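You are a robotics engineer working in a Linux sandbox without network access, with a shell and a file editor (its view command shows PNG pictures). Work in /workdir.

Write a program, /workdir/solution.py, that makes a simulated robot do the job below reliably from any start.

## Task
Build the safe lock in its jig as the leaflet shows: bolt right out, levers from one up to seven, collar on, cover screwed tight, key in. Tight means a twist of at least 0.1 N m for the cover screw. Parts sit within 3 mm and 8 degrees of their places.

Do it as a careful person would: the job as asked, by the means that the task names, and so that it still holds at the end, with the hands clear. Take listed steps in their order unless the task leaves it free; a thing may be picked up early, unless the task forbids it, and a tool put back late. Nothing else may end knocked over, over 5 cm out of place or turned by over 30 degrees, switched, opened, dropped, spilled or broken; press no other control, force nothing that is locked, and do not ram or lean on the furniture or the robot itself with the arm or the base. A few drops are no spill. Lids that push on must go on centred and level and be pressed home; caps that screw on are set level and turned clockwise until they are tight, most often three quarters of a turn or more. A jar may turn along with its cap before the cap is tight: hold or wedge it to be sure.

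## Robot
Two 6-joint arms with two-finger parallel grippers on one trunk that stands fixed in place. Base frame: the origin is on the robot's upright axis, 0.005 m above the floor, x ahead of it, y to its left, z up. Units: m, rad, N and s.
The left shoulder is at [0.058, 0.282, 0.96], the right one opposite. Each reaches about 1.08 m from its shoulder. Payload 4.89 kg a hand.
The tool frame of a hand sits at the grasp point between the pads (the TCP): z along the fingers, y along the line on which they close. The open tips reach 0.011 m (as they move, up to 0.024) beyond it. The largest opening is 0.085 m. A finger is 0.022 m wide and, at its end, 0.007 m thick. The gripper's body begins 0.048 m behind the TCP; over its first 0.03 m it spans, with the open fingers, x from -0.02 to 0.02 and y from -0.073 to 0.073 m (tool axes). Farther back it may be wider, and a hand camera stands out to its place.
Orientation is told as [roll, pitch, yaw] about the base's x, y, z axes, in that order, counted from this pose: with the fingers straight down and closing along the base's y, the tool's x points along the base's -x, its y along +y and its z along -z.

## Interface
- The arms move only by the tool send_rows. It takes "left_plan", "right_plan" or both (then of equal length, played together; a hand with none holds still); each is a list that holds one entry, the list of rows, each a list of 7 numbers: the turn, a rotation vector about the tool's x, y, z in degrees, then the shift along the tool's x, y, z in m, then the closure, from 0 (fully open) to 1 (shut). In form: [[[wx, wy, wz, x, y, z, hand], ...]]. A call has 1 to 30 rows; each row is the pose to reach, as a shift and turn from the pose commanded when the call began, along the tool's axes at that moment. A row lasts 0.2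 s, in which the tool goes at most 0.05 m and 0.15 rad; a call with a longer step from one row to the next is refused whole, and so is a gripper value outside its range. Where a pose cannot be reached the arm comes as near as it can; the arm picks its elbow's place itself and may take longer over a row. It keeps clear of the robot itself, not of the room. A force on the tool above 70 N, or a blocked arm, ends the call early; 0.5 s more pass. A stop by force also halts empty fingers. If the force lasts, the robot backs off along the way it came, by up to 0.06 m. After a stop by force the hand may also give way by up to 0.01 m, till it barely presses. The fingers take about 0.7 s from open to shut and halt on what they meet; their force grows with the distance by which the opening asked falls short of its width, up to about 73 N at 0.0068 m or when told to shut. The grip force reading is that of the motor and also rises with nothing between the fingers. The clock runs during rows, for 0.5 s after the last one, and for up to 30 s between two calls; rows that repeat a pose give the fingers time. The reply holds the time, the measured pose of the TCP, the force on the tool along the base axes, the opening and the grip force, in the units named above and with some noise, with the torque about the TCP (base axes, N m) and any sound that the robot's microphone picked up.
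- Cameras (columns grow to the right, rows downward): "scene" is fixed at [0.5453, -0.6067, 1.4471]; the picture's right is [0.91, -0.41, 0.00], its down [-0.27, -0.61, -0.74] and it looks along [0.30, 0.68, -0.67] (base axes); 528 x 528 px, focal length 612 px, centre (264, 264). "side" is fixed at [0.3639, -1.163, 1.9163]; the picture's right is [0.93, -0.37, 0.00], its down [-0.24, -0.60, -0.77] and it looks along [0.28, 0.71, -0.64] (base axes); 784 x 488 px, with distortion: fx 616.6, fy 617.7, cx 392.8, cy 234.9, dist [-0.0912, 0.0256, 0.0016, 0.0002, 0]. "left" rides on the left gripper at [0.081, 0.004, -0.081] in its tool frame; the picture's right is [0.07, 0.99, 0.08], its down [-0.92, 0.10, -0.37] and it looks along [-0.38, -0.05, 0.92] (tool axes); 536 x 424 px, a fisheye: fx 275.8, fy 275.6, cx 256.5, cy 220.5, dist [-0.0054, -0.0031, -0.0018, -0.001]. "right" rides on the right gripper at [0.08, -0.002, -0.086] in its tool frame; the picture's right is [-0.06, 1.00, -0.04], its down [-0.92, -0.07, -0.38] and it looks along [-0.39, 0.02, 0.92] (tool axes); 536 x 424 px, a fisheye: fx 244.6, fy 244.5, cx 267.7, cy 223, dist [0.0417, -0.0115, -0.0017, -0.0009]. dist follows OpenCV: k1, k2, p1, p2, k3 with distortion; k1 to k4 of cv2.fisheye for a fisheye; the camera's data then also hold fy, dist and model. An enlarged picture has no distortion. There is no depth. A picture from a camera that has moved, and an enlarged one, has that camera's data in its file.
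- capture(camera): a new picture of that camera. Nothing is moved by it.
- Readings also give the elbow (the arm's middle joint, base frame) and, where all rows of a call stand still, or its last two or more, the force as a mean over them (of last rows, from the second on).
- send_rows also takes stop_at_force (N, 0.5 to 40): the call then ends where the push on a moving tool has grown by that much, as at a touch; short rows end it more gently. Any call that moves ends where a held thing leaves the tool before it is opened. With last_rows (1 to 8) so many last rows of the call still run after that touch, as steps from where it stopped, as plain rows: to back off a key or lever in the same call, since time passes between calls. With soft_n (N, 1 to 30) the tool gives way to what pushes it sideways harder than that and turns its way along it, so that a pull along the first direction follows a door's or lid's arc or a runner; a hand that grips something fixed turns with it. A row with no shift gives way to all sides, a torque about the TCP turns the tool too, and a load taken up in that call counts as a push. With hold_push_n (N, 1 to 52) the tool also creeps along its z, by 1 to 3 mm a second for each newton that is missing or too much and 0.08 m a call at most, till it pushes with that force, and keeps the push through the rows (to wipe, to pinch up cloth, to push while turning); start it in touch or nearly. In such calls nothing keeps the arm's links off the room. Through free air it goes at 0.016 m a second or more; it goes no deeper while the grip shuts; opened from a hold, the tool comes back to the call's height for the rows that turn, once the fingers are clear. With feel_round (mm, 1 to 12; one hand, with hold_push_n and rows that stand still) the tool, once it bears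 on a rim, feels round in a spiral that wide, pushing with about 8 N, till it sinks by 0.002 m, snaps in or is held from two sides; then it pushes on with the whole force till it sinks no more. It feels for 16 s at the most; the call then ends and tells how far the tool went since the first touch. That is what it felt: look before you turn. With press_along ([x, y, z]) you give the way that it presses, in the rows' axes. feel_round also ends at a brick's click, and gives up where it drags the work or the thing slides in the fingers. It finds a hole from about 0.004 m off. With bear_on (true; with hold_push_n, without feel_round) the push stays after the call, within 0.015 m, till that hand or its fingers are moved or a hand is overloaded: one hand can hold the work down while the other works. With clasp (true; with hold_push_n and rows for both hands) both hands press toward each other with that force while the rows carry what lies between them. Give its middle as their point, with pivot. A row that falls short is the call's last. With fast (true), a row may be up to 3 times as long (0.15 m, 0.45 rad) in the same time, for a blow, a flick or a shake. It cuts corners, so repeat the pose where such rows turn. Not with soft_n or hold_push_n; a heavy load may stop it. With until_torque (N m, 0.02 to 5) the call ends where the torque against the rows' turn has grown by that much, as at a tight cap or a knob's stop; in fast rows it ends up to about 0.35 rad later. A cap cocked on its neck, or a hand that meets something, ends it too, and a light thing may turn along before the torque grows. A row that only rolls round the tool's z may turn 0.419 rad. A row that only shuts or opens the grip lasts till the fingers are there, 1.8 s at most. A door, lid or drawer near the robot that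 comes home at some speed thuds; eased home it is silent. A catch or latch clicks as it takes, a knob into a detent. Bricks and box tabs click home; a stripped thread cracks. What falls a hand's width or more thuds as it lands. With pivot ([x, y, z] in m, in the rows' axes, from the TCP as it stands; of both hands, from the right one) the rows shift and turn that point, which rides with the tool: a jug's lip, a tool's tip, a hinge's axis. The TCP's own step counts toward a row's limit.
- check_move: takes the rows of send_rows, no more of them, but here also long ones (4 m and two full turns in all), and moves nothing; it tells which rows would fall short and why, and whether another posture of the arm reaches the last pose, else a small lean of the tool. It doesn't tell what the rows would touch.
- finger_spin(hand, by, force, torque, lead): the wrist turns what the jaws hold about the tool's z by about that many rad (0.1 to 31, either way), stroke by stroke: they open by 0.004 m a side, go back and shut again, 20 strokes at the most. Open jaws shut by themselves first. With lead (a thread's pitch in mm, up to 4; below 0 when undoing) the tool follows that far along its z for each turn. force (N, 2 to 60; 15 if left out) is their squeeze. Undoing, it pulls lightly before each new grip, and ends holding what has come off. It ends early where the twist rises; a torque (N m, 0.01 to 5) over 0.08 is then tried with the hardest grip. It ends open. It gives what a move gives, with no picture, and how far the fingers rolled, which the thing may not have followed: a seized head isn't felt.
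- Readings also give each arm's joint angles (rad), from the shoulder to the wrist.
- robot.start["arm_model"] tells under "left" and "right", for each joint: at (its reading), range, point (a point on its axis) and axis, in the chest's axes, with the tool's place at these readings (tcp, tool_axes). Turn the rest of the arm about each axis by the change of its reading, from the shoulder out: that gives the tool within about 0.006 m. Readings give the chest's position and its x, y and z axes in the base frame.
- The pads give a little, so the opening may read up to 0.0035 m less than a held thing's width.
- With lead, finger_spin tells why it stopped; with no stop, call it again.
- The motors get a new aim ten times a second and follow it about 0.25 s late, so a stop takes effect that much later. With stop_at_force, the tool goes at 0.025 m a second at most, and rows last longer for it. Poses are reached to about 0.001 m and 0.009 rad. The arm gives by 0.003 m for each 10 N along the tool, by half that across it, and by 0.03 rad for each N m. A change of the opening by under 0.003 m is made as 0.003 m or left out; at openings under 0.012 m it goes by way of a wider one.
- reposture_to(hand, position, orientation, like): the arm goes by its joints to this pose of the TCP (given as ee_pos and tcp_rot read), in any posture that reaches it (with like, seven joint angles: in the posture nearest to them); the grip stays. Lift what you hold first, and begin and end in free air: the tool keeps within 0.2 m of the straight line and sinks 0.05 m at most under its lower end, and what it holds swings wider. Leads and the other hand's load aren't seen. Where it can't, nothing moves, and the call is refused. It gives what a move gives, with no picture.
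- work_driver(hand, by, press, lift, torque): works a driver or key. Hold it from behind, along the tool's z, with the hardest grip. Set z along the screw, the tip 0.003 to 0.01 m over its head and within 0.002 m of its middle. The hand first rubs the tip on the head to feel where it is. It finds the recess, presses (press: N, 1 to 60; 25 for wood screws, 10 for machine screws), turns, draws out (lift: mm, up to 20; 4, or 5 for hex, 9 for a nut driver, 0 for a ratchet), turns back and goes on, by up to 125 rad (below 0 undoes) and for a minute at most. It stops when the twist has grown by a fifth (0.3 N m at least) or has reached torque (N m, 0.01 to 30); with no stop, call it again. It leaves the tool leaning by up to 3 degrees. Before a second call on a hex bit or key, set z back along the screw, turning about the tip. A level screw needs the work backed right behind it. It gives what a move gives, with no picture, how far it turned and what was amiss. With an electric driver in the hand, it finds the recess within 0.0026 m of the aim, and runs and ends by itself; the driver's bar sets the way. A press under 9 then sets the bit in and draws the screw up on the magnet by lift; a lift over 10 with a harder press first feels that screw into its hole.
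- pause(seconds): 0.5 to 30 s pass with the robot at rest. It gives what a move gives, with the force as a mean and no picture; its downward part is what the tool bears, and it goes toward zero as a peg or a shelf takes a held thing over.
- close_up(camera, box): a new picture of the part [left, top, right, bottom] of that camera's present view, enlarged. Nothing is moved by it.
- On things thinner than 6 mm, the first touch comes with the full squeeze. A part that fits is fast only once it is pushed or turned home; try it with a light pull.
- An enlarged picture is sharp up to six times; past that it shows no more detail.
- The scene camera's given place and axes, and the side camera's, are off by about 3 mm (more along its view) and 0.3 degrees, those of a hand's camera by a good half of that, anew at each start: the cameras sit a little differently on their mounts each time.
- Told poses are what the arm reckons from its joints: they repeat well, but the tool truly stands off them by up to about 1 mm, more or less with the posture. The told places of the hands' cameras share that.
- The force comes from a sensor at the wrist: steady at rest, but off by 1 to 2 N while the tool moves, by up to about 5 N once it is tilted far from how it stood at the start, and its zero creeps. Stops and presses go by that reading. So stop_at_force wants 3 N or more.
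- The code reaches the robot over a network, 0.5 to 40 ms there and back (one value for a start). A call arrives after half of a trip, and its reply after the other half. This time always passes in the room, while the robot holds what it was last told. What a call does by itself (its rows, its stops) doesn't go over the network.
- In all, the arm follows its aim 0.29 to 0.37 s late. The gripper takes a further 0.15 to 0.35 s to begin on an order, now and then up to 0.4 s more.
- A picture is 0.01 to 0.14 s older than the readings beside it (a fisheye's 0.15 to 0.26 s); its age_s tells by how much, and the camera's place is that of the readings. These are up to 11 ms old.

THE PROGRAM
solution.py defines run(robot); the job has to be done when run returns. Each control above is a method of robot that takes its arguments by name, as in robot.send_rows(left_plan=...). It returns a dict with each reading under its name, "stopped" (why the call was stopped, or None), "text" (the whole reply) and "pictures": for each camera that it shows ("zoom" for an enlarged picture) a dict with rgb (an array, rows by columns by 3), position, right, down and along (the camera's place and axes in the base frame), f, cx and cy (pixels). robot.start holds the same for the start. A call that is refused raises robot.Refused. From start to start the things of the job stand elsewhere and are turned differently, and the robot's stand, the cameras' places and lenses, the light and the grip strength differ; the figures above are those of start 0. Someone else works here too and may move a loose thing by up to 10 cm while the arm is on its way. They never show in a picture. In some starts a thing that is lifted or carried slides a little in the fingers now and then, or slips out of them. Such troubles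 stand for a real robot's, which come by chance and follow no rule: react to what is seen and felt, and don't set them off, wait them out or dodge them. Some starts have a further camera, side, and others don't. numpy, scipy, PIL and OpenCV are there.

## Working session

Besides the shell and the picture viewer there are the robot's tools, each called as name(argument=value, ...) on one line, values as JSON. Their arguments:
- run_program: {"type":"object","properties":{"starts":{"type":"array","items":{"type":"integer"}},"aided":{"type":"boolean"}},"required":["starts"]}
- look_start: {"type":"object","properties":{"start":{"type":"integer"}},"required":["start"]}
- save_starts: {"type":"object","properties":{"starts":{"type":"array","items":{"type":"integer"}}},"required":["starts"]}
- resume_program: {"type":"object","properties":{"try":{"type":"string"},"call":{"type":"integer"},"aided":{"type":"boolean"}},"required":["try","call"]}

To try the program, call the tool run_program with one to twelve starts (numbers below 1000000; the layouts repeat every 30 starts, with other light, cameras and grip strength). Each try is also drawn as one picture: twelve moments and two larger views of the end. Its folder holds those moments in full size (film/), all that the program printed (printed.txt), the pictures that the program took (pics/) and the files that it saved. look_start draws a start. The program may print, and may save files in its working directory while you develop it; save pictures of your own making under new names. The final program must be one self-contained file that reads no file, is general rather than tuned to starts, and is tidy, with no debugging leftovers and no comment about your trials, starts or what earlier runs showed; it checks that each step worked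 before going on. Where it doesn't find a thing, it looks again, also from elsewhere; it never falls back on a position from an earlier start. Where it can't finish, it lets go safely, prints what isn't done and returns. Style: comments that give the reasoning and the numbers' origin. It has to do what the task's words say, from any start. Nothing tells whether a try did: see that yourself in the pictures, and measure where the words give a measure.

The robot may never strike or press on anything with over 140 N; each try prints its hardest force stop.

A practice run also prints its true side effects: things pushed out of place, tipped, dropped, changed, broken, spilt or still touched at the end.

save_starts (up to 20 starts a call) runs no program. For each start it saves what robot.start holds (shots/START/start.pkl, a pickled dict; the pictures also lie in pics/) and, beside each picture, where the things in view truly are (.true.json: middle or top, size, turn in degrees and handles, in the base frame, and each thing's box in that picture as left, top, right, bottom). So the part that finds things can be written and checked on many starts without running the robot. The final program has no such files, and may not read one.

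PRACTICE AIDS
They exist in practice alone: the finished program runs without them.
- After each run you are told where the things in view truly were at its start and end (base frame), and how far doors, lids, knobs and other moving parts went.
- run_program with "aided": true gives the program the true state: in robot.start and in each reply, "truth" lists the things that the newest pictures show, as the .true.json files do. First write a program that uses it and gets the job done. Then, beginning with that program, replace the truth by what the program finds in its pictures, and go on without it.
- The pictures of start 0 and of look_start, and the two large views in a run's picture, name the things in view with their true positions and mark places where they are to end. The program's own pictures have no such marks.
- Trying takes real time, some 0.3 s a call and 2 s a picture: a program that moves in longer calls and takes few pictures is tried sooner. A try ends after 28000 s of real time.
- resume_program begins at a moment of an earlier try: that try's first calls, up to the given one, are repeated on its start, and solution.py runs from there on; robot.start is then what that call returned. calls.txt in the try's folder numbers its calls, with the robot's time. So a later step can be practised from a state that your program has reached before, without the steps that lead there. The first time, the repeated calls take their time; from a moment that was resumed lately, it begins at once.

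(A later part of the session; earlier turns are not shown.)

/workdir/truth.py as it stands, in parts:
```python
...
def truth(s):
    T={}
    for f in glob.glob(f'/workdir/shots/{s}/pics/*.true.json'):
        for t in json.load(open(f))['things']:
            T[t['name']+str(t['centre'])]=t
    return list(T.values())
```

```bash
cd /workdir && cat src/f_find.py src/g_job.py
```

```text
# ---------------------------------------------------------------- finding things in pictures

def refine(shape, pose, view, spread, reach=2.5 * MM, hiders=(), axes=np.eye(4)):
    """The best pose near the given one, and its support. spread: three shifts and three turns, in axes."""
    centre = axes.copy()
    centre[:3, 3] = apply(pose, shape.points.mean(axis=0))
    from_centre, camera = inv(centre) @ pose, view.pose
    x, support = adjust(shape, [view], lambda x, _: (centre @ nudge(x) @ from_centre, camera), spread, reach, hiders)
    return centre @ nudge(x) @ from_centre, support


def best_fit(shape, guesses, view, spread, enough=2.0, **options):
    """Refine the guesses in turn, until one has enough support."""
    best = None, -1.0
    for guess in guesses:
        fit = refine(shape, guess, view, spread, **options)
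        if fit[1] > best[1] + 0.02:  # between equal fits the earlier guess is the likelier
            best = fit
        if best[1] > enough:
            break
    return best


def spread_of(sideways, height, tilt, yaw):
    """How far a pose may be off, from mm and degrees."""
    return np.array([sideways * MM, sideways * MM, height * MM, tilt * DEG, tilt * DEG, yaw * DEG])


def edge_directions(view, grid, height):
    """The picture seen from above on a level plane, as edge strength times exp(2i * edge direction)."""
    pixels = view.pixels(np.dstack([grid, np.full(grid.shape[:2], height)]))
    top_view = cv2.GaussianBlur(view.colours(pixels), (0, 0), 0.7)
    along_x, along_y = np.gradient(top_view, axis=(0, 1))
    slope = along_y - 1j * along_x
    faint = (1.2 * view.grain + 0.025 * top_view.mean(axis=2)) ** 2  # grain of the sensor and of the wood
    field = (slope ** 2).sum(axis=2) / ((abs(slope) ** 2).sum(axis=2) + 3 * faint)
    return field * view.frames(pixels)


def search(shape, lying, view, middle, half, yaws, count, cell):
    """Likely poses of a shape that lies as in `lying`, but shifted and turned anywhere in a square."""
    centre = apply(lying, shape.points.mean(axis=0))
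    lying = shift(*-centre[:2]) @ lying
    points, tangents = shape.edges_from(apply(inv(lying), (0.001, 0.002, centre[2] + 2)))
    points, tangents = apply(lying, points), tangents @ lying[:3, :3].T
    level = np.flatnonzero(abs(tangents[:, 2]) < 0.5)
    level = level[::max(1, len(level) // 130)]
    points, directions = points[level], np.arctan2(tangents[level, 1], tangents[level, 0])

    # Edges at different heights are looked up in top views of their own, which undoes the parallax.
    size, rim = int(2 * half / cell), int(norm(points[:, :2], axis=1).max() / cell) + 2
    ticks = (np.arange(size + 2 * rim) - rim) * cell - half
    grid = np.dstack(np.meshgrid(middle[0] + ticks, middle[1] + ticks, indexing="ij"))
    layers = np.round((points[:, 2].max() - points[:, 2]) / (4 * cell)).astype(int)
    agreement = {}
    for layer in np.unique(layers):
        field = edge_directions(view, grid, points[layers == layer, 2].mean())
        for k in range(12):
            agreement[layer, k] = (field * np.exp(-2j * np.pi * k / 12)).real.astype(np.float32)

    best, best_yaw = np.full((size, size), -np.inf, np.float32), np.zeros((size, size))
    for yaw in yaws:
        cells = np.round(apply(turn(z=yaw), points)[:, :2] / cell).astype(int) + rim
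        bins = np.round((directions + yaw) * 12 / np.pi).astype(int) % 12
        score = np.zeros((size, size), np.float32)
        for (i, j), layer, k in zip(cells, layers, bins):
            score += agreement[layer, k][i:i + size, j:j + size]
        best_yaw[score > best] = yaw
        best = np.maximum(best, score)

    found, gap = [], max(3, rim // 3)
    for _ in range(count):
        i, j = np.unravel_index(best.argmax(), best.shape)
        found.append((best[i, j] / len(points), shift(*grid[i + rim, j + rim]) @ turn(z=best_yaw[i, j]) @ lying))
        best[max(0, i - gap):i + gap, max(0, j - gap):j + gap] = -np.inf
    return found


def read_mark(view, pose, digit_height):
    """A numbered mark whose middle lies at pose: its digit's pattern and its ground colour."""
    across, up = np.meshgrid(np.linspace(-0.52, 0.52, 16), np.linspace(-0.62, 0.62, 20))
    patch = view.colours(view.pixels(apply(pose, np.dstack([across, up, 0 * up]) * digit_height)))
    ground = np.median(np.r_[patch[:, 0], patch[:, -1]], axis=0)
    pattern = cv2.GaussianBlur(norm(patch - ground, axis=2), (0, 0), 0.8)
    pattern -= pattern.mean()
    return pattern.ravel() / (norm(pattern) + 1e-6), np.log(np.maximum(ground, 0) + 20)


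def mark_mismatch(a, b):
    """About 0 for the same digit on the same colour. Brightness counts little, as exposures differ."""
    tint = a[1] - b[1]
    return 1 - a[0] @ b[0] + norm(tint - 0.8 * tint.mean())


def measure_belly(view, pose, scale):
    """How far a lever's belly stands out (mm): where the brass ends, going outwards."""
    bellies = np.arange(-1, 7.5, 0.1)
    x, y = np.meshgrid(np.linspace(27, 42, 20), -LEVER_SIDE - bellies)
    profile = view.colours(view.pixels(apply(pose, np.dstack([x, y, 0 * x + LEVER]) * scale * MM))).mean(axis=1)
    slope = norm(np.gradient(profile, axis=0), axis=1)
    peaks = np.flatnonzero((slope >= np.roll(slope, 1)) & (slope >= np.roll(slope, -1)) & (slope >= 0.5 * slope.max()))
    return float(np.clip(bellies[peaks[0]], 0.2, 7))


# ---------------------------------------------------------------- things and grips

class Thing:
    """Something on the bench. For a part of the lock, in mm at scale 1:

    seat: its place in the case's frame; entry: how far above the seat it begins to go in;
    fits: the points of its own frame that have to meet their counterparts.
    """

    def __init__(self, name, shape, seat=(0, 0, 0), entry=0.0, fits=((0, 0, 0),), round_=False):
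        self.name = name
        self.kind = name.split()[0]
        self.shape = shape
        self.seat = shift(*np.multiply(seat, shape.unit))
        self.entry = entry * shape.unit
        self.fits = np.multiply(fits, shape.unit)
        self.round = round_
        self.belly = None
        self.pose = None  # where it was last seen
        self.known = False  # whether it is believed to be there still
        self.in_hand = None  # its pose in the tool frame while it is held
        self.seated = False

    def middle(self, pose=None):
        return apply(self.pose if pose is None else pose, self.shape.points.mean(axis=0))

    def surround(self, margin):
        """Points that enclose it with a margin, to aim a close-up at."""
        points = apply(self.pose, self.shape.points[::5])
        return np.concatenate([points + margin * axis for axis in np.r_[np.eye(3), -np.eye(3)]])


class Grip:
    """A way to take a part: the tool's pose in the part's frame, and the width between the pads.

    The pads close on `point`, and their lowest corner lies at that point's height. With twist
    or offset the hand comes down a little askew or aside, and the closing fingers move the part.
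    """

    def __init__(self, point, yaw, width, gap, pitch=0.0, roll=0.0, twist=0.0, offset=0.0, cost=0.0):
        self.point, self.yaw, self.width, self.pitch, self.roll = point, yaw, width, pitch, roll
        self.twist, self.offset = twist, offset
        self.opening = round(max(0.0125, width + 2 * (gap + abs(offset) + 0.011 * abs(twist))), 3)
        self.cost = cost + 3 * abs(pitch) + 20 * abs(roll) + 12 * abs(twist) + 0.25 * abs(offset) / MM

    def tool(self):
        corner = 0.007 * abs(np.sin(self.pitch)) + 0.004 * (1 - np.cos(self.pitch)) + 0.02 * abs(np.sin(self.roll))
        return (tool_pose(self.point, self.yaw) @ shift(z=-corner) @ turn(y=self.pitch) @ turn(x=self.roll)
                @ shift(z=-tip_depth(self.width)))

    def approach(self, pose):
        askew = shift(*self.point) @ turn(z=self.twist) @ shift(*-self.point)
        return pose @ askew @ self.tool @ shift(y=self.offset)


def grips_for(part):
    """The ways to take a part that leave room for the fingers when it is put in."""
    unit = part.shape.unit
    pitches = np.array([0, 8, -8, 16, -16, 24, -24, 30, -30]) * DEG  # leaning extends the arm's reach
    twists = np.array([0, 5, -5, 10, -10]) * DEG  # for yaws at which the last joint meets its stop
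    if part.kind == "bolt":  # by the end of its head, which stays outside the case; the camera sees the slot
        return [Grip(np.array([96 * unit + 0.012, 0, 3 * MM]), 0.0, 26.9 * unit, gap * MM, pitch, 0, twist, cost=-gap / 4)
                for pitch in pitches for twist in twists for gap in (5, 2.5)]
    if part.kind == "cover":  # by the escutcheon, over the centre of mass
        return [Grip(np.array([0, 0, COVER * unit + 1.5 * MM]), yaw, 21 * unit, 5 * MM, pitch, 0, twist, cost=cost)
                for pitch in pitches for twist in twists for yaw, cost in ((90 * DEG, 0), (-90 * DEG, 4))]
    if part.kind == "key":  # by the faces of its bow; the camera sees the bit
        return [Grip(np.array([0, 0, 63 * unit]), yaw, 3.7 * unit, 6 * MM, pitch, 0, twist, cost=cost)
                for pitch in pitches for twist in twists for yaw, cost in ((90 * DEG, 0), (-90 * DEG, 4))]
    if part.round:
        low, width = ((SCREW - HEAD) * unit - 2 * MM, 10.2) if part.kind == "screw" else (-2.5 * MM, 15.4)
        lows = [(low, 0)] if part.kind == "screw" else [(low, 0), (0.5 * MM, 3)]
        return [Grip(np.array([0, 0, z]), yaw, width * unit, 3.5 * MM, pitch, cost=cost)
                for pitch in pitches for yaw in np.arange(0, 360, 15) * DEG for z, cost in lows]
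    grips = []  # a lever: by its edges, across the belly or beside the pivot hole
    for x, cost in ((30, 0), (37, 0.3), (44, 0.8), (6, 0.8), (0, 1.3)):
        belly = part.belly if x > 20 else 0
        for (low, shallow), gap, offset, pitch, roll in itertools.product(
                ((-3, 0), (0.4, 4)), (3, 1.6), (0, 2, -2, 4, -4), pitches, np.array([0, 5, -5, 10, -10]) * DEG):
            point = np.array([x * unit, -belly / 2 * unit, low * MM - 0.02 * abs(roll)])
            grips.append(Grip(point, np.pi, (2 * LEVER_SIDE + belly) * unit, gap * MM, pitch, roll, 0, offset * MM,
                              cost + shallow + (3 - gap) / 2))
    return grips


# ---------------------------------------------------------------- the job

WORK_SPOT = np.array([0.83, -0.03, 0.74])  # only where to look first: ahead, at the height of a workbench
SEEN = 0.5  # the least support of a fit that counts as having seen the thing


class Bench:
    """What is known of the bench, and moving and looking around over it."""

    def __init__(self, robot):
        self.robot = robot
        self.left, self.right = Arm(robot, "left"), Arm(robot, "right")
        self.arm = None  # the arm at work; the other one waits aside
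        self.scale = 1.0
        self.jig = Thing("jig", jig_shape(1.0))
        self.things = [self.jig]
        self.legend = {}

    @property
    def unit(self):
        return self.scale * MM

    @property
    def top(self):
        """The height of the bench."""
        return self.jig.pose[2, 3] + BENCH_Z * self.unit if self.jig.known else WORK_SPOT[2]

    def others(self, part=None):
        return [t for t in self.things if t.known and t is not part and t.in_hand is None]

    def hiders(self, part):
        """Whatever may be in front of a part."""
        return [(t.shape, t.pose) for t in self.things if t.known and t is not part
                and norm(t.middle() - part.middle()) < 0.12]

    # -- moving

    def use(self, arm):
        """Let this arm work, with the other one out of its way."""
        if arm is self.arm:
            return arm
        self.park(self.left if arm is self.right else self.right)
        self.arm = arm
        if arm.case is not None:
            self.jig.pose = arm.case
        elif self.jig.known:
            self.calibrate(measure_scale=False)
        return arm

    def park(self, arm):
        self.travel(tool_pose((0.55, np.sign(arm.shoulder[1]) * 0.5, self.top + 0.25)), arm, rest=0)

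    def travel(self, goal, arm=None, rest=2):
        """Up, across and down again, just over whatever stands near the way."""
        arm = arm or self.arm
        lowest, radius = hand_shape(0.02).points, 0.09
        if arm.load:
            carried = apply(arm.load.in_hand, arm.load.shape.points)
            lowest, radius = np.r_[lowest, carried], max(radius, norm(carried[:, :2], axis=1).max() + 0.025)
        level = self.top + (POST_TOP - BENCH_Z) * self.unit
        way = np.linspace(place_of(arm.aim), place_of(goal), 40)
        for thing in self.things:
            if thing.kind == "key" and thing is not arm.load:  # by far the tallest thing
                if not thing.known or norm((way - thing.middle())[:, :2], axis=1).min() < radius + 0.02:
                    level = self.top + 0.11
        ends = [raised(pose, max(0, level + 0.012 - apply(pose, lowest)[:, 2].min())) for pose in (arm.aim, goal)]
        distance, angle = apart(arm.aim, goal)
        if distance < 0.012 and angle < 0.15:
            ends = []
        if arm.move(*ends, goal, step=0.03 if arm.load else 0.045, rest=rest) and not arm.load:
            raise Trouble("the arm met something on its way")

    def reachable(self, pose):
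        """The pose, drawn toward the shoulder as far as the arm needs."""
        toward = (self.arm.shoulder - place_of(pose)) * (1, 1, 0)
        while self.arm.posture(pose)[0] < 0.012:
            pose = shift(*0.005 * toward / norm(toward)) @ pose
        return pose

    def overlook(self, spot, half, enlarge=True):
        """A picture of a square of the bench, from where the fingers hide none of it."""
        arm, height = self.arm, max(1.8 * half, 0.2)
        camera = np.array([spot[0] - 0.2 * height, spot[1], self.top + height])
        toward = (arm.shoulder - camera) * (1, 1, 0)
        toward /= norm(toward)
        for k in range(12):  # out of reach: stand back and lean
            pose = tool_pose(camera + 0.008 * k * toward, 0, 2 * DEG * k * np.array([-toward[1], toward[0]]))
            pose = pose @ shift(*-place_of(arm.mount))
            if arm.reaches(pose, 0.012):
                break
        arm.opening = WIDEST
        self.travel(self.reachable(pose))
        corners = np.c_[spot[:2] + circle(0, 0, 2.2 * half), np.full(32, self.top)]
        return arm.look(corners if enlarge else None)

    # -- the jig, and with it the cameras' mounts, the kit's scale and the bench's height

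    def find_jig(self):
        ahead, around = np.arange(-111, -68, 3) * DEG, np.arange(0, 360, 3) * DEG
        for step, yaws in (((0, 0), ahead), ((-0.05, -0.15), ahead), ((0, 0.15), around), ((-0.15, 0), around)):
            spot = WORK_SPOT[:2] + step
            view = self.overlook(spot - (0.05, 0), 0.18, enlarge=False)
            # In one picture a larger jig looks like a nearer one, so heights stand in for sizes.
            found = [search(self.jig.shape, shift(z=WORK_SPOT[2] + dz), view, spot, 0.24, yaws, 1, 1.6 * MM)[0]
                     for dz in np.arange(0.012, 0.07, 0.007)]
            guesses = [pose for _, pose in sorted(found, key=lambda f: -f[0])[:3]]
            pose, support = best_fit(self.jig.shape, guesses, view, spread_of(5, 8, 0.2, 3), reach=4 * MM)
            if support > SEEN:
                self.jig.pose, self.jig.known = pose, True
                return view
        raise Trouble("the jig was not found")

    def size_up_jig(self, first_view):
        """A second picture from much nearer tells size from distance."""
        eye = place_of(first_view.pose)
        view = self.overlook(self.jig.middle(), 0.125)
        fits = []
        for scale in np.arange(0.93, 1.08, 0.01):
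            guess = shift(*(scale - 1) * (place_of(self.jig.pose) - eye)) @ self.jig.pose
            pose, support = refine(jig_shape(scale), guess, view, spread_of(3, 4, 0.3, 1), 4 * MM)
            fits.append((support - 20 * apart(pose, guess)[0], scale, pose))
        _, self.scale, self.jig.pose = max(fits, key=lambda fit: fit[0])
        self.jig.shape = jig_shape(self.scale)

    def calibrate(self, measure_scale):
        """Find how the camera truly sits on this hand: the jig must look the same from all sides,
        and lie at the height at which the fingertips feel it."""
        arm, jig = self.arm, self.jig
        views, seen = [], []

        def look_from(pose):
            self.travel(self.reachable(pose))
            view = arm.look(jig.surround(0.004))
            guesses = [shift(*step) @ jig.pose for step in 3 * MM * np.r_[[(0, 0, 0)], np.eye(3), -np.eye(3)]]
            found, support = best_fit(jig.shape, guesses, view, spread_of(3, 3, 0.4, 0.5), 0.8,
                                      reach=4 * MM, hiders=self.hiders(jig))
            if support > SEEN:
                views.append(view)
                seen.append(found)

        arm.opening = WIDEST
        side = np.sign(arm.shoulder[1])
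        for place, yaw in (((0.0, 0.03 * side, 0.19), 0), ((-0.02, 0.02 * side, 0.085), 90 * side),
                           ((-0.02, 0, 0.085), -90 * side), ((-0.02, 0.05 * side, 0.06), 0)):
            look_from(tool_pose(place_of(jig.pose) + place, yaw * DEG))
        if len(views) < 3:
            raise Trouble("the jig could not be seen clearly")

        arm.opening = 0.013
        spot = apply(jig.pose, np.array([-60 * side, -68, PLATE_Z]) * self.unit)
        touch = self.reachable(raised(tool_pose(spot, yaw_of(jig.pose) + 90 * DEG), tip_depth(arm.opening)))
        self.travel(raised(touch, 0.009), rest=0)
        if not arm.feel(raised(touch, -0.01)):
            raise Trouble("the jig was not felt where it was seen")
        arm.move(raised(arm.aim, -MM), rest=1)
        rim = arm.pose[2, 3] - tip_depth(arm.width) - PLATE_Z * self.unit
        arm.move(raised(arm.aim, 0.05))

        # Unknowns: the mount's error (6), the case's x, y and yaw, and the scale's error.
        level = shift(*jig.pose[:2, 3], rim) @ turn(z=yaw_of(jig.pose))
        spread = np.array([2 * MM] * 3 + [0.004] * 3 + [0.01, 0.01, 0.05, 0.02 if measure_scale else 1e-5])
        corners = np.c_[oblong(-60, 60, -70, 40), np.zeros(4)] * self.unit

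        def case_of(x):
            return level @ shift(x[6], x[7]) @ turn(z=x[8])

        def misfit(unknowns):
            x = unknowns * spread
            misses = [apply(view.told @ nudge(x), (1 + x[9]) * apply(inv(view.pose) @ found, corners))
                      - apply(case_of(x), (1 + x[9]) * corners) for view, found in zip(views, seen)]
            return np.r_[np.ravel(misses) / (0.4 * MM), unknowns]

        x = least_squares(misfit, np.zeros(10), loss="soft_l1").x * spread
        arm.mount_error, arm.case = nudge(x), case_of(x)
        self.legend[arm] = [read_mark(views[-1], seen[-1] @ shift(*np.array([*dot, PLATE_Z]) * self.unit), 8.6 * self.unit)
                            for dot in DOTS]
        if measure_scale:
            self.scale *= 1 + x[9]
            jig.shape = jig_shape(self.scale)
        jig.pose = arm.case
```

```bash
cd /workdir && cat src/z_dev.py src/x3.py dev.py mont.py truth.py; sed -n 1,60p meas.py; nproc; free -g
```

```text
# ================= practice harness (not part of the final program) =================
import pickle,time,traceback,sys
np.set_printoptions(suppress=True,precision=2,linewidth=200)
_LOG=[];_FITS=[];_ROB=[None]
def dbg(*a):
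    r=_ROB[0];_LOG.append('[%d %.0fs] '%(r.n,r.clock)+' '.join(str(x) for x in a))
def pstr(p): return '(%.1f %.1f %.1f y%.1f t%.1f)'%(*place_of(p)*1e3,yaw_of(p)/DEG,tilt_of(p)/DEG) if p is not None else 'None'
class Rec:
    def __init__(s,r): s.r=r;s.start=r.start;s.Refused=r.Refused;s.calls=[];s.n=0;s.clock=0;s.truth={}
    def __getattr__(s,name):
        def f(**kw):
            o=getattr(s.r,name)(**kw);s.n+=1;s.clock=o.get('clock',s.clock)
            s.calls.append((name,kw,{k:({c:{a:b for a,b in p.items() if a!='rgb'} for c,p in v.items()} if k=='pictures' else v) for k,v in o.items()}))
            if o.get('pictures') and o.get('truth'):s.truth=o['truth']
            odd=[l for l in o['text'].split('\n') if not l.startswith(('left','right','chest','clock','taken','stops so far')) and 'of its own' not in l and 'as much as was asked' not in l]
            if odd:dbg('   !!',name,odd)
            return o
        return f
_bf=best_fit
def best_fit(shape,guesses,view,spread,*a,**k):
    guesses=list(guesses);t=time.time();r=_bf(shape,guesses,view,spread,*a,**k)
    if r[0] is None:return r
    who=sys._getframe(1).f_code.co_name;_FITS.append((_ROB[0].n,who,shape,r[0],view,view.pose,k.get('hiders',())))
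    d=apart(r[0],guesses[0]);dbg('  fit#%d'%(len(_FITS)-1),who,'sup %.2f'%r[1],pstr(r[0]),'moved %.1fmm %.1fdeg'%(d[0]*1e3,d[1]/DEG),'%.1fs'%(time.time()-t));return r
_run=run
def run(robot):
    r=_ROB[0]=Rec(robot)
    try:_run(r)
    except BaseException:
        dbg(traceback.format_exc());print(traceback.format_exc()[-600:])
    if not getattr(robot,'replay',False) is True:
        open('log.txt','w').write('\n'.join(_LOG)+'\n');pickle.dump((r.start,r.calls),open('rec.pkl','wb'))
def run(robot):
    b=Bench(robot);b.use(b.right);v=b.find_jig();b.size_up_jig(v);dbg('scale',b.scale,pstr(b.jig.pose));b.calibrate(True)
    dbg('scale',b.scale,pstr(b.jig.pose),place_of(b.arm.mount_error)*1e3,rotvec_of(b.arm.mount_error)*1e3,'top',b.top)
    b.overlook(apply(b.jig.pose,(0.25,-0.07,0)),0.18)
    b.overlook(apply(b.jig.pose,(0.22,0.075,0)),0.1)
    b.use(b.left)
    dbg('left',pstr(b.jig.pose),place_of(b.arm.mount_error)*1e3,rotvec_of(b.arm.mount_error)*1e3,'top',b.top)
    b.overlook(apply(b.jig.pose,(-0.24,-0.03,0)),0.145)
import json,glob,cv2,numpy as np
from mont import mont
def load(f):
    c=json.load(open(f[:-4]+'.json'))
    for k in('position','right','down','along','dist'):
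        if k in c:c[k]=np.array(c[k])
    c['rgb']=cv2.imread(f)[:,:,::-1].copy();c['file']=f;return c
def pics(run,pat='*'):
    return [load(f) for f in sorted(glob.glob(f'/workdir/runs/{run}*/pics/{pat}.png'))]
import sys,cv2,numpy as np
def mont(files,out,cols=3,scale=1.0):
    ims=[cv2.imread(f) if isinstance(f,str) else f for f in files]
    ims=[cv2.resize(i,None,fx=scale,fy=scale,interpolation=cv2.INTER_AREA if scale<1 else cv2.INTER_CUBIC) for i in ims]
    ims=[cv2.cvtColor(i,cv2.COLOR_GRAY2BGR) if i.ndim==2 else i for i in ims]
    h=max(i.shape[0] for i in ims);w=max(i.shape[1] for i in ims)
    rows=(len(ims)+cols-1)//cols
    M=np.zeros((rows*h,cols*w,3),np.uint8)
    for k,i in enumerate(ims):
        M[k//cols*h:k//cols*h+i.shape[0],k%cols*w:k%cols*w+i.shape[1]]=i
    cv2.imwrite(out,M)
if __name__=='__main__':
    mont(sys.argv[4:],sys.argv[1],int(sys.argv[2]),float(sys.argv[3]))
import json,glob,numpy as np
def truth(s):
    T={}
    for f in glob.glob(f'/workdir/shots/{s}/pics/*.true.json'):
        for t in json.load(open(f))['things']:
            T[t['name']+str(t['centre'])]=t
    return list(T.values())
import pickle
from dev import *
for f in('a_geom','b_model','d_view'):exec(open(f'src/{f}.py').read())
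np.set_printoptions(suppress=True,precision=3,linewidth=160)
def ortho(v,T,x0,x1,y0,y1,z,res=0.15,s=1.0,grid=5):
    X,Y=np.meshgrid(np.arange(x0,x1,res),np.arange(y1,y0,-res))
    im=v.colours(v.pixels(apply(T,np.stack([X,Y,X*0+z],-1)*MM*s)))
    im=(255*(np.clip(im,0,255)/255)**0.7).astype(np.uint8)[:,:,::-1].copy()
    if grid:
      for x in range(int(np.ceil(x0/grid))*grid,int(x1),grid):
        for y in range(int(np.ceil(y0/grid))*grid,int(y1),grid):
            u,w=int(round((x-x0)/res)),int(round((y1-y)/res));cv2.circle(im,(u,w),1 if x%10==0 and y%10==0 else 0,(255,0,255),-1)
            if x%10==0:cv2.putText(im,str(x),(u-8,10),0,0.35,(0,255,255))
            if y%10==0:cv2.putText(im,str(y),(0,w+3),0,0.35,(0,255,255))
    return im
def overlay(v,items,k=1,hiders=()):
    im=cv2.resize((255*(v.lens['rgb'][:,:,::-1]/255)**0.7).astype(np.uint8),None,fx=k,fy=k,interpolation=cv2.INTER_CUBIC)
    for sh,T in items:
        p,px,n=v.edges_of(sh,T,hiders)
        for q in (px+0.5)*k-0.5: cv2.circle(im,tuple(int(round(a)) for a in q),0 if k==1 else 1,(255,0,255),-1)
    return im
def curve(views,T,fn,p0,reach=2.0,hiders=(),s=1.0):
    """free-parameter fit of a curve fn(p)->(N,3) mm"""
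    p=np.array(p0,float)
    for r in(reach,reach/2,reach/4,0.3,0.3):
        J=[];O=[];W=[];S=[]
        for v in views:
            P=fn(p);a=apply(T,P*MM*s);ok=v.shows(a,hiders)
            px=v.pixels(a);t=np.gradient(px,axis=0);t/=norm(t,axis=1)[:,None]+1e-9;n=t[:,::-1]*(1,-1)
            if ok.sum()<3:continue
            k=v.lens['f']/norm(a.mean(0)-place_of(v.pose))*MM;w=max(0.7,0.4*r*k)
            o,ww=v.steps_across(px[ok],n[ok],np.ceil(2.5*w))
            J.append(np.array([((v.pixels(apply(T,fn(p+d)*MM*s))-px)*n).sum(1)[ok]/1e-3 for d in np.eye(len(p))*1e-3]).T);O.append(o);W.append(ww);S.append(np.full(ok.sum(),w))
        J,O,W,S=map(np.concatenate,(J,O,W,S));d=np.zeros(len(p));i=np.arange(len(J))
        for _ in range(8):
            b=W*np.exp(-.5*((O-(J@d)[:,None])/S[:,None])**2);c=b.argmax(1);t=b[i,c]
            d=np.linalg.solve(J.T@(J*t[:,None])+np.eye(len(p))*.1,J.T@(t*O[i,c]))
        p+=d
    return p,round(t.mean(),2)
def circ(p): return np.c_[circle(p[0],p[1],p[3]),np.full(32,p[2])]
def poly(c,z,n=12,trim=.1):
    c=np.asarray(c,float);t=np.linspace(trim,1-trim,n)[:,None]
    q=np.concatenate([c[i]*(1-t)+c[(i+1)%len(c)]*t for i in range(len(c))]);return np.c_[q,np.full(len(q),z)]
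def rect(p): return poly(oblong(*p[:4]),p[4],30)
D=pickle.load(open('D0.pkl','rb'))
def ba(views,fn,p0,sig,reach=2.0,hid=None,verbose=True):
    """fn(p)->(list of (N,3) world curves, camera correction)"""
    names=list(p0);x0=np.array([p0[k] for k in names],float);x=x0.copy();sg=np.array([sig.get(k,3.) for k in names])
    f=lambda x:fn(dict(zip(names,x)))
    for r in(reach,reach,reach/2,reach/4,0.4,0.3,0.3):
        J=[];O=[];W=[];S=[]
        cs,C=f(x);a=np.concatenate(cs);alt=[f(x+d) for d in np.eye(len(x))*1e-3]
        for v in views:
            v.pose=v.told@C
            ok=v.shows(a,hid(dict(zip(names,x))) if hid else ())
            px=v.pixels(a);t=np.concatenate([np.gradient(v.pixels(c),axis=0) for c in cs]);t/=norm(t,axis=1)[:,None]+1e-9;n=t[:,::-1]*(1,-1)
            if ok.sum()<3:continue
            k=v.lens['f']/norm(a.mean(0)-place_of(v.pose))*MM;w=max(0.6,0.4*r*k)
            o,ww=v.steps_across(px[ok],n[ok],np.ceil(2.5*w))
            J.append(np.array([((v.through_lens(apply(inv(v.told@C2),np.concatenate(c2)))-px)*n).sum(1)[ok]/1e-3 for c2,C2 in alt]).T);O.append(o);W.append(ww);S.append(np.full(ok.sum(),w))
2
               total        used        free      shared  buff/cache   available
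Mem:               3           0           3           0           0           3
Swap:              0           0           0
```

```bash
cd /workdir && ls runs/008_start1 runs/008_start1/pics && cat runs/008_start1/log.txt && cat runs/008_start1/calls.txt | head -50; python3 -c "
from truth import *
for t in truth(1): print(t)
" | cut -c1-260
```

```text
runs/008_start1:
calls.txt
film
film.png
log.txt
pics
printed.txt
rec.pkl
solution.py

runs/008_start1/pics:
000_left.json
000_left.png
000_right.json
000_right.png
000_scene.json
000_scene.png
000_side.json
000_side.png
004_right.json
004_right.png
006_zoom.json
006_zoom.png
009_zoom.json
009_zoom.png
011_zoom.json
011_zoom.png
014_zoom.json
014_zoom.png
016_zoom.json
016_zoom.png
024_zoom.json
024_zoom.png
026_zoom.json
026_zoom.png
030_zoom.json
030_zoom.png
033_zoom.json
033_zoom.png
036_zoom.json
036_zoom.png
038_zoom.json
038_zoom.png
046_zoom.json
046_zoom.png
[3 6s]   fit#0 find_jig sup 0.86 (851.7 -55.8 772.0 y-95.2 t0.2) moved 1.8mm 0.9deg 0.1s
[5 10s] scale 0.9900000000000001 (851.0 -54.5 774.7 y-95.2 t0.0)
[7 13s]   fit#1 look_from sup 0.90 (851.2 -54.5 774.9 y-95.2 t0.2) moved 0.3mm 0.1deg 0.0s
[9 17s]   fit#2 look_from sup 0.95 (850.8 -54.3 775.1 y-95.1 t0.1) moved 0.5mm 0.1deg 0.0s
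[11 23s]   fit#3 look_from sup 0.95 (851.7 -54.6 775.0 y-95.2 t0.2) moved 0.8mm 0.1deg 0.0s
[13 27s]   fit#4 look_from sup 0.85 (851.6 -54.9 774.9 y-95.1 t0.4) moved 0.7mm 0.4deg 0.0s
[17 34s] scale 0.988273152036088 (851.3 -54.3 775.6 y-94.9 t0.0) [ 0.33  0.07 -0.18] [-1.13  1.03 -3.67] top 0.7356858392292747
[24 47s]   fit#5 look_from sup 0.97 (849.4 -53.2 777.2 y-94.9 t0.4) moved 2.7mm 0.4deg 0.0s
[26 51s]   fit#6 look_from sup 0.96 (851.3 -55.0 777.1 y-94.9 t0.2) moved 1.7mm 0.2deg 0.1s
[28 58s]   fit#7 look_from sup 0.91 (850.7 -51.0 777.2 y-94.8 t0.1) moved 3.7mm 0.2deg 0.0s
[30 62s]   fit#8 look_from sup 0.97 (849.3 -53.4 777.0 y-94.9 t0.3) moved 2.6mm 0.3deg 0.0s
[34 69s] left (851.1 -53.1 774.3 y-95.0 t0.0) [0.53 0.6  3.41] [-0.72 -1.2   2.74] top 0.7343350561203477
1 2.7 s send_rows
2 5.8 s send_rows
3 5.8 s capture
4 10.1 s send_rows
5 10.1 s close_up
6 12.9 s send_rows
7 12.9 s close_up
8 16.8 s send_rows
9 16.8 s close_up
10 23.1 s send_rows
11 23.2 s close_up
12 27.1 s send_rows
13 27.1 s close_up
14 29.4 s send_rows
15 32.0 s send_rows
16 33.1 s send_rows
17 34.1 s send_rows
18 37.6 s send_rows
19 37.6 s close_up
20 40.1 s send_rows
21 40.1 s close_up
22 43.4 s send_rows
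23 47.4 s send_rows
24 47.5 s close_up
25 51.4 s send_rows
26 51.4 s close_up
27 57.7 s send_rows
28 57.7 s close_up
29 61.6 s send_rows
30 61.6 s close_up
31 63.9 s send_rows
32 67.0 s send_rows
33 68.0 s send_rows
34 69.1 s send_rows
35 72.1 s send_rows
36 72.1 s close_up
{'name': 'red marked lever', 'centre': [0.861, 0.138, 0.754], 'size': [0.069, 0.028, 0.002], 'yaw': -95.0, 'tilt': 0, 'foot_top_z': [0.753, 0.755], 'box': [236, 323, 272, 337]}
{'name': 'white marked lever', 'centre': [0.804, 0.142, 0.754], 'size': [0.069, 0.03, 0.002], 'yaw': -97.0, 'tilt': 0, 'foot_top_z': [0.753, 0.755], 'box': [238, 301, 276, 318]}
{'name': 'green marked lever', 'centre': [0.874, 0.225, 0.754], 'size': [0.069, 0.025, 0.002], 'yaw': -96.0, 'tilt': 0, 'foot_top_z': [0.753, 0.755], 'box': [279, 330, 314, 343]}
{'name': 'yellow marked lever', 'centre': [0.761, 0.238, 0.754], 'size': [0.069, 0.029, 0.002], 'yaw': -99.0, 'tilt': 0, 'foot_top_z': [0.753, 0.755], 'box': [291, 288, 332, 307]}
{'name': 'blue marked lever', 'centre': [0.924, 0.201, 0.753], 'size': [0.069, 0.026, 0.002], 'yaw': -99.0, 'tilt': 14, 'foot_top_z': [0.743, 0.762], 'box': [267, 341, 300, 358]}
{'name': 'orange marked lever', 'centre': [0.813, 0.231, 0.754], 'size': [0.069, 0.03, 0.002], 'yaw': -97.0, 'tilt': 0, 'foot_top_z': [0.753, 0.755], 'box': [285, 309, 323, 326]}
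{'name': 'black marked lever', 'centre': [0.758, 0.141, 0.754], 'size': [0.069, 0.027, 0.002], 'yaw': -85.0, 'tilt': 0, 'foot_top_z': [0.753, 0.755], 'box': [237, 284, 277, 298]}
{'name': 'lever collar', 'centre': [0.921, 0.137, 0.755], 'size': [0.015, 0.015, 0.004], 'yaw': -95.0, 'tilt': 0, 'foot_top_z': [0.753, 0.757]}
{'name': 'lock bolt', 'centre': [0.641, -0.224, 0.746], 'size': [0.127, 0.027, 0.023], 'yaw': -103.0, 'tilt': 0, 'foot_top_z': [0.735, 0.758], 'box': [61, 194, 108, 225]}
{'name': 'lock cover', 'centre': [0.752, -0.252, 0.742], 'size': [0.119, 0.08, 0.014], 'yaw': 79.0, 'tilt': 0, 'foot_top_z': [0.735, 0.749], 'box': [69, 232, 110, 276]}
{'name': 'safe key', 'centre': [0.916, -0.231, 0.784], 'size': [0.007, 0.029, 0.087], 'yaw': -95.0, 'tilt': 0, 'foot_top_z': [0.741, 0.827]}
{'name': 'cover screw', 'centre': [0.907, -0.274, 0.762], 'size': [0.01, 0.01, 0.017], 'yaw': -95.0, 'tilt': 0, 'foot_top_z': [0.754, 0.771]}
{'name': 'cover screw', 'centre': [0.904, -0.317, 0.762], 'size': [0.01, 0.01, 0.017], 'yaw': -95.0, 'tilt': 0, 'foot_top_z': [0.754, 0.771]}
```

View /workdir/start0/pics/000_scene.png

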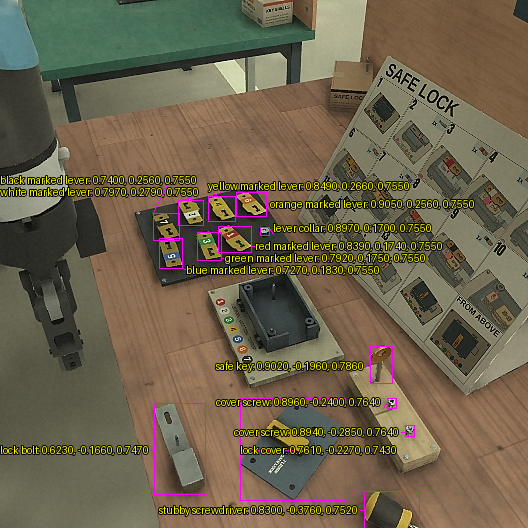

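```bash
cd /workdir && python3 mont.py v/a.png 3 0.8 runs/008_start1/pics/{024,026,046}_zoom.png $(ls runs/008_start5/pics/*zoom.png | sed -n '6p;7p;12p') $(ls runs/008_start8/pics/*zoom.png | sed -n '6p;7p;12p'); python3 -c "
import cv2;print(cv2.imread('/workdir/runs/008_start1/pics/024_zoom.png').shape)"; cat runs/008_start1/pics/024_zoom.json
```

```text
(536, 536, 3)
{"position": [0.6948, -0.2978, 1.0593], "right": [-0.0577, 0.9972, 0.0462], "down": [0.8731, 0.0279, 0.4866], "along": [0.484, 0.0684, -0.8723], "f": 348.9, "cx": 303.4, "cy": 407.1, "age_s": 0.189}
```

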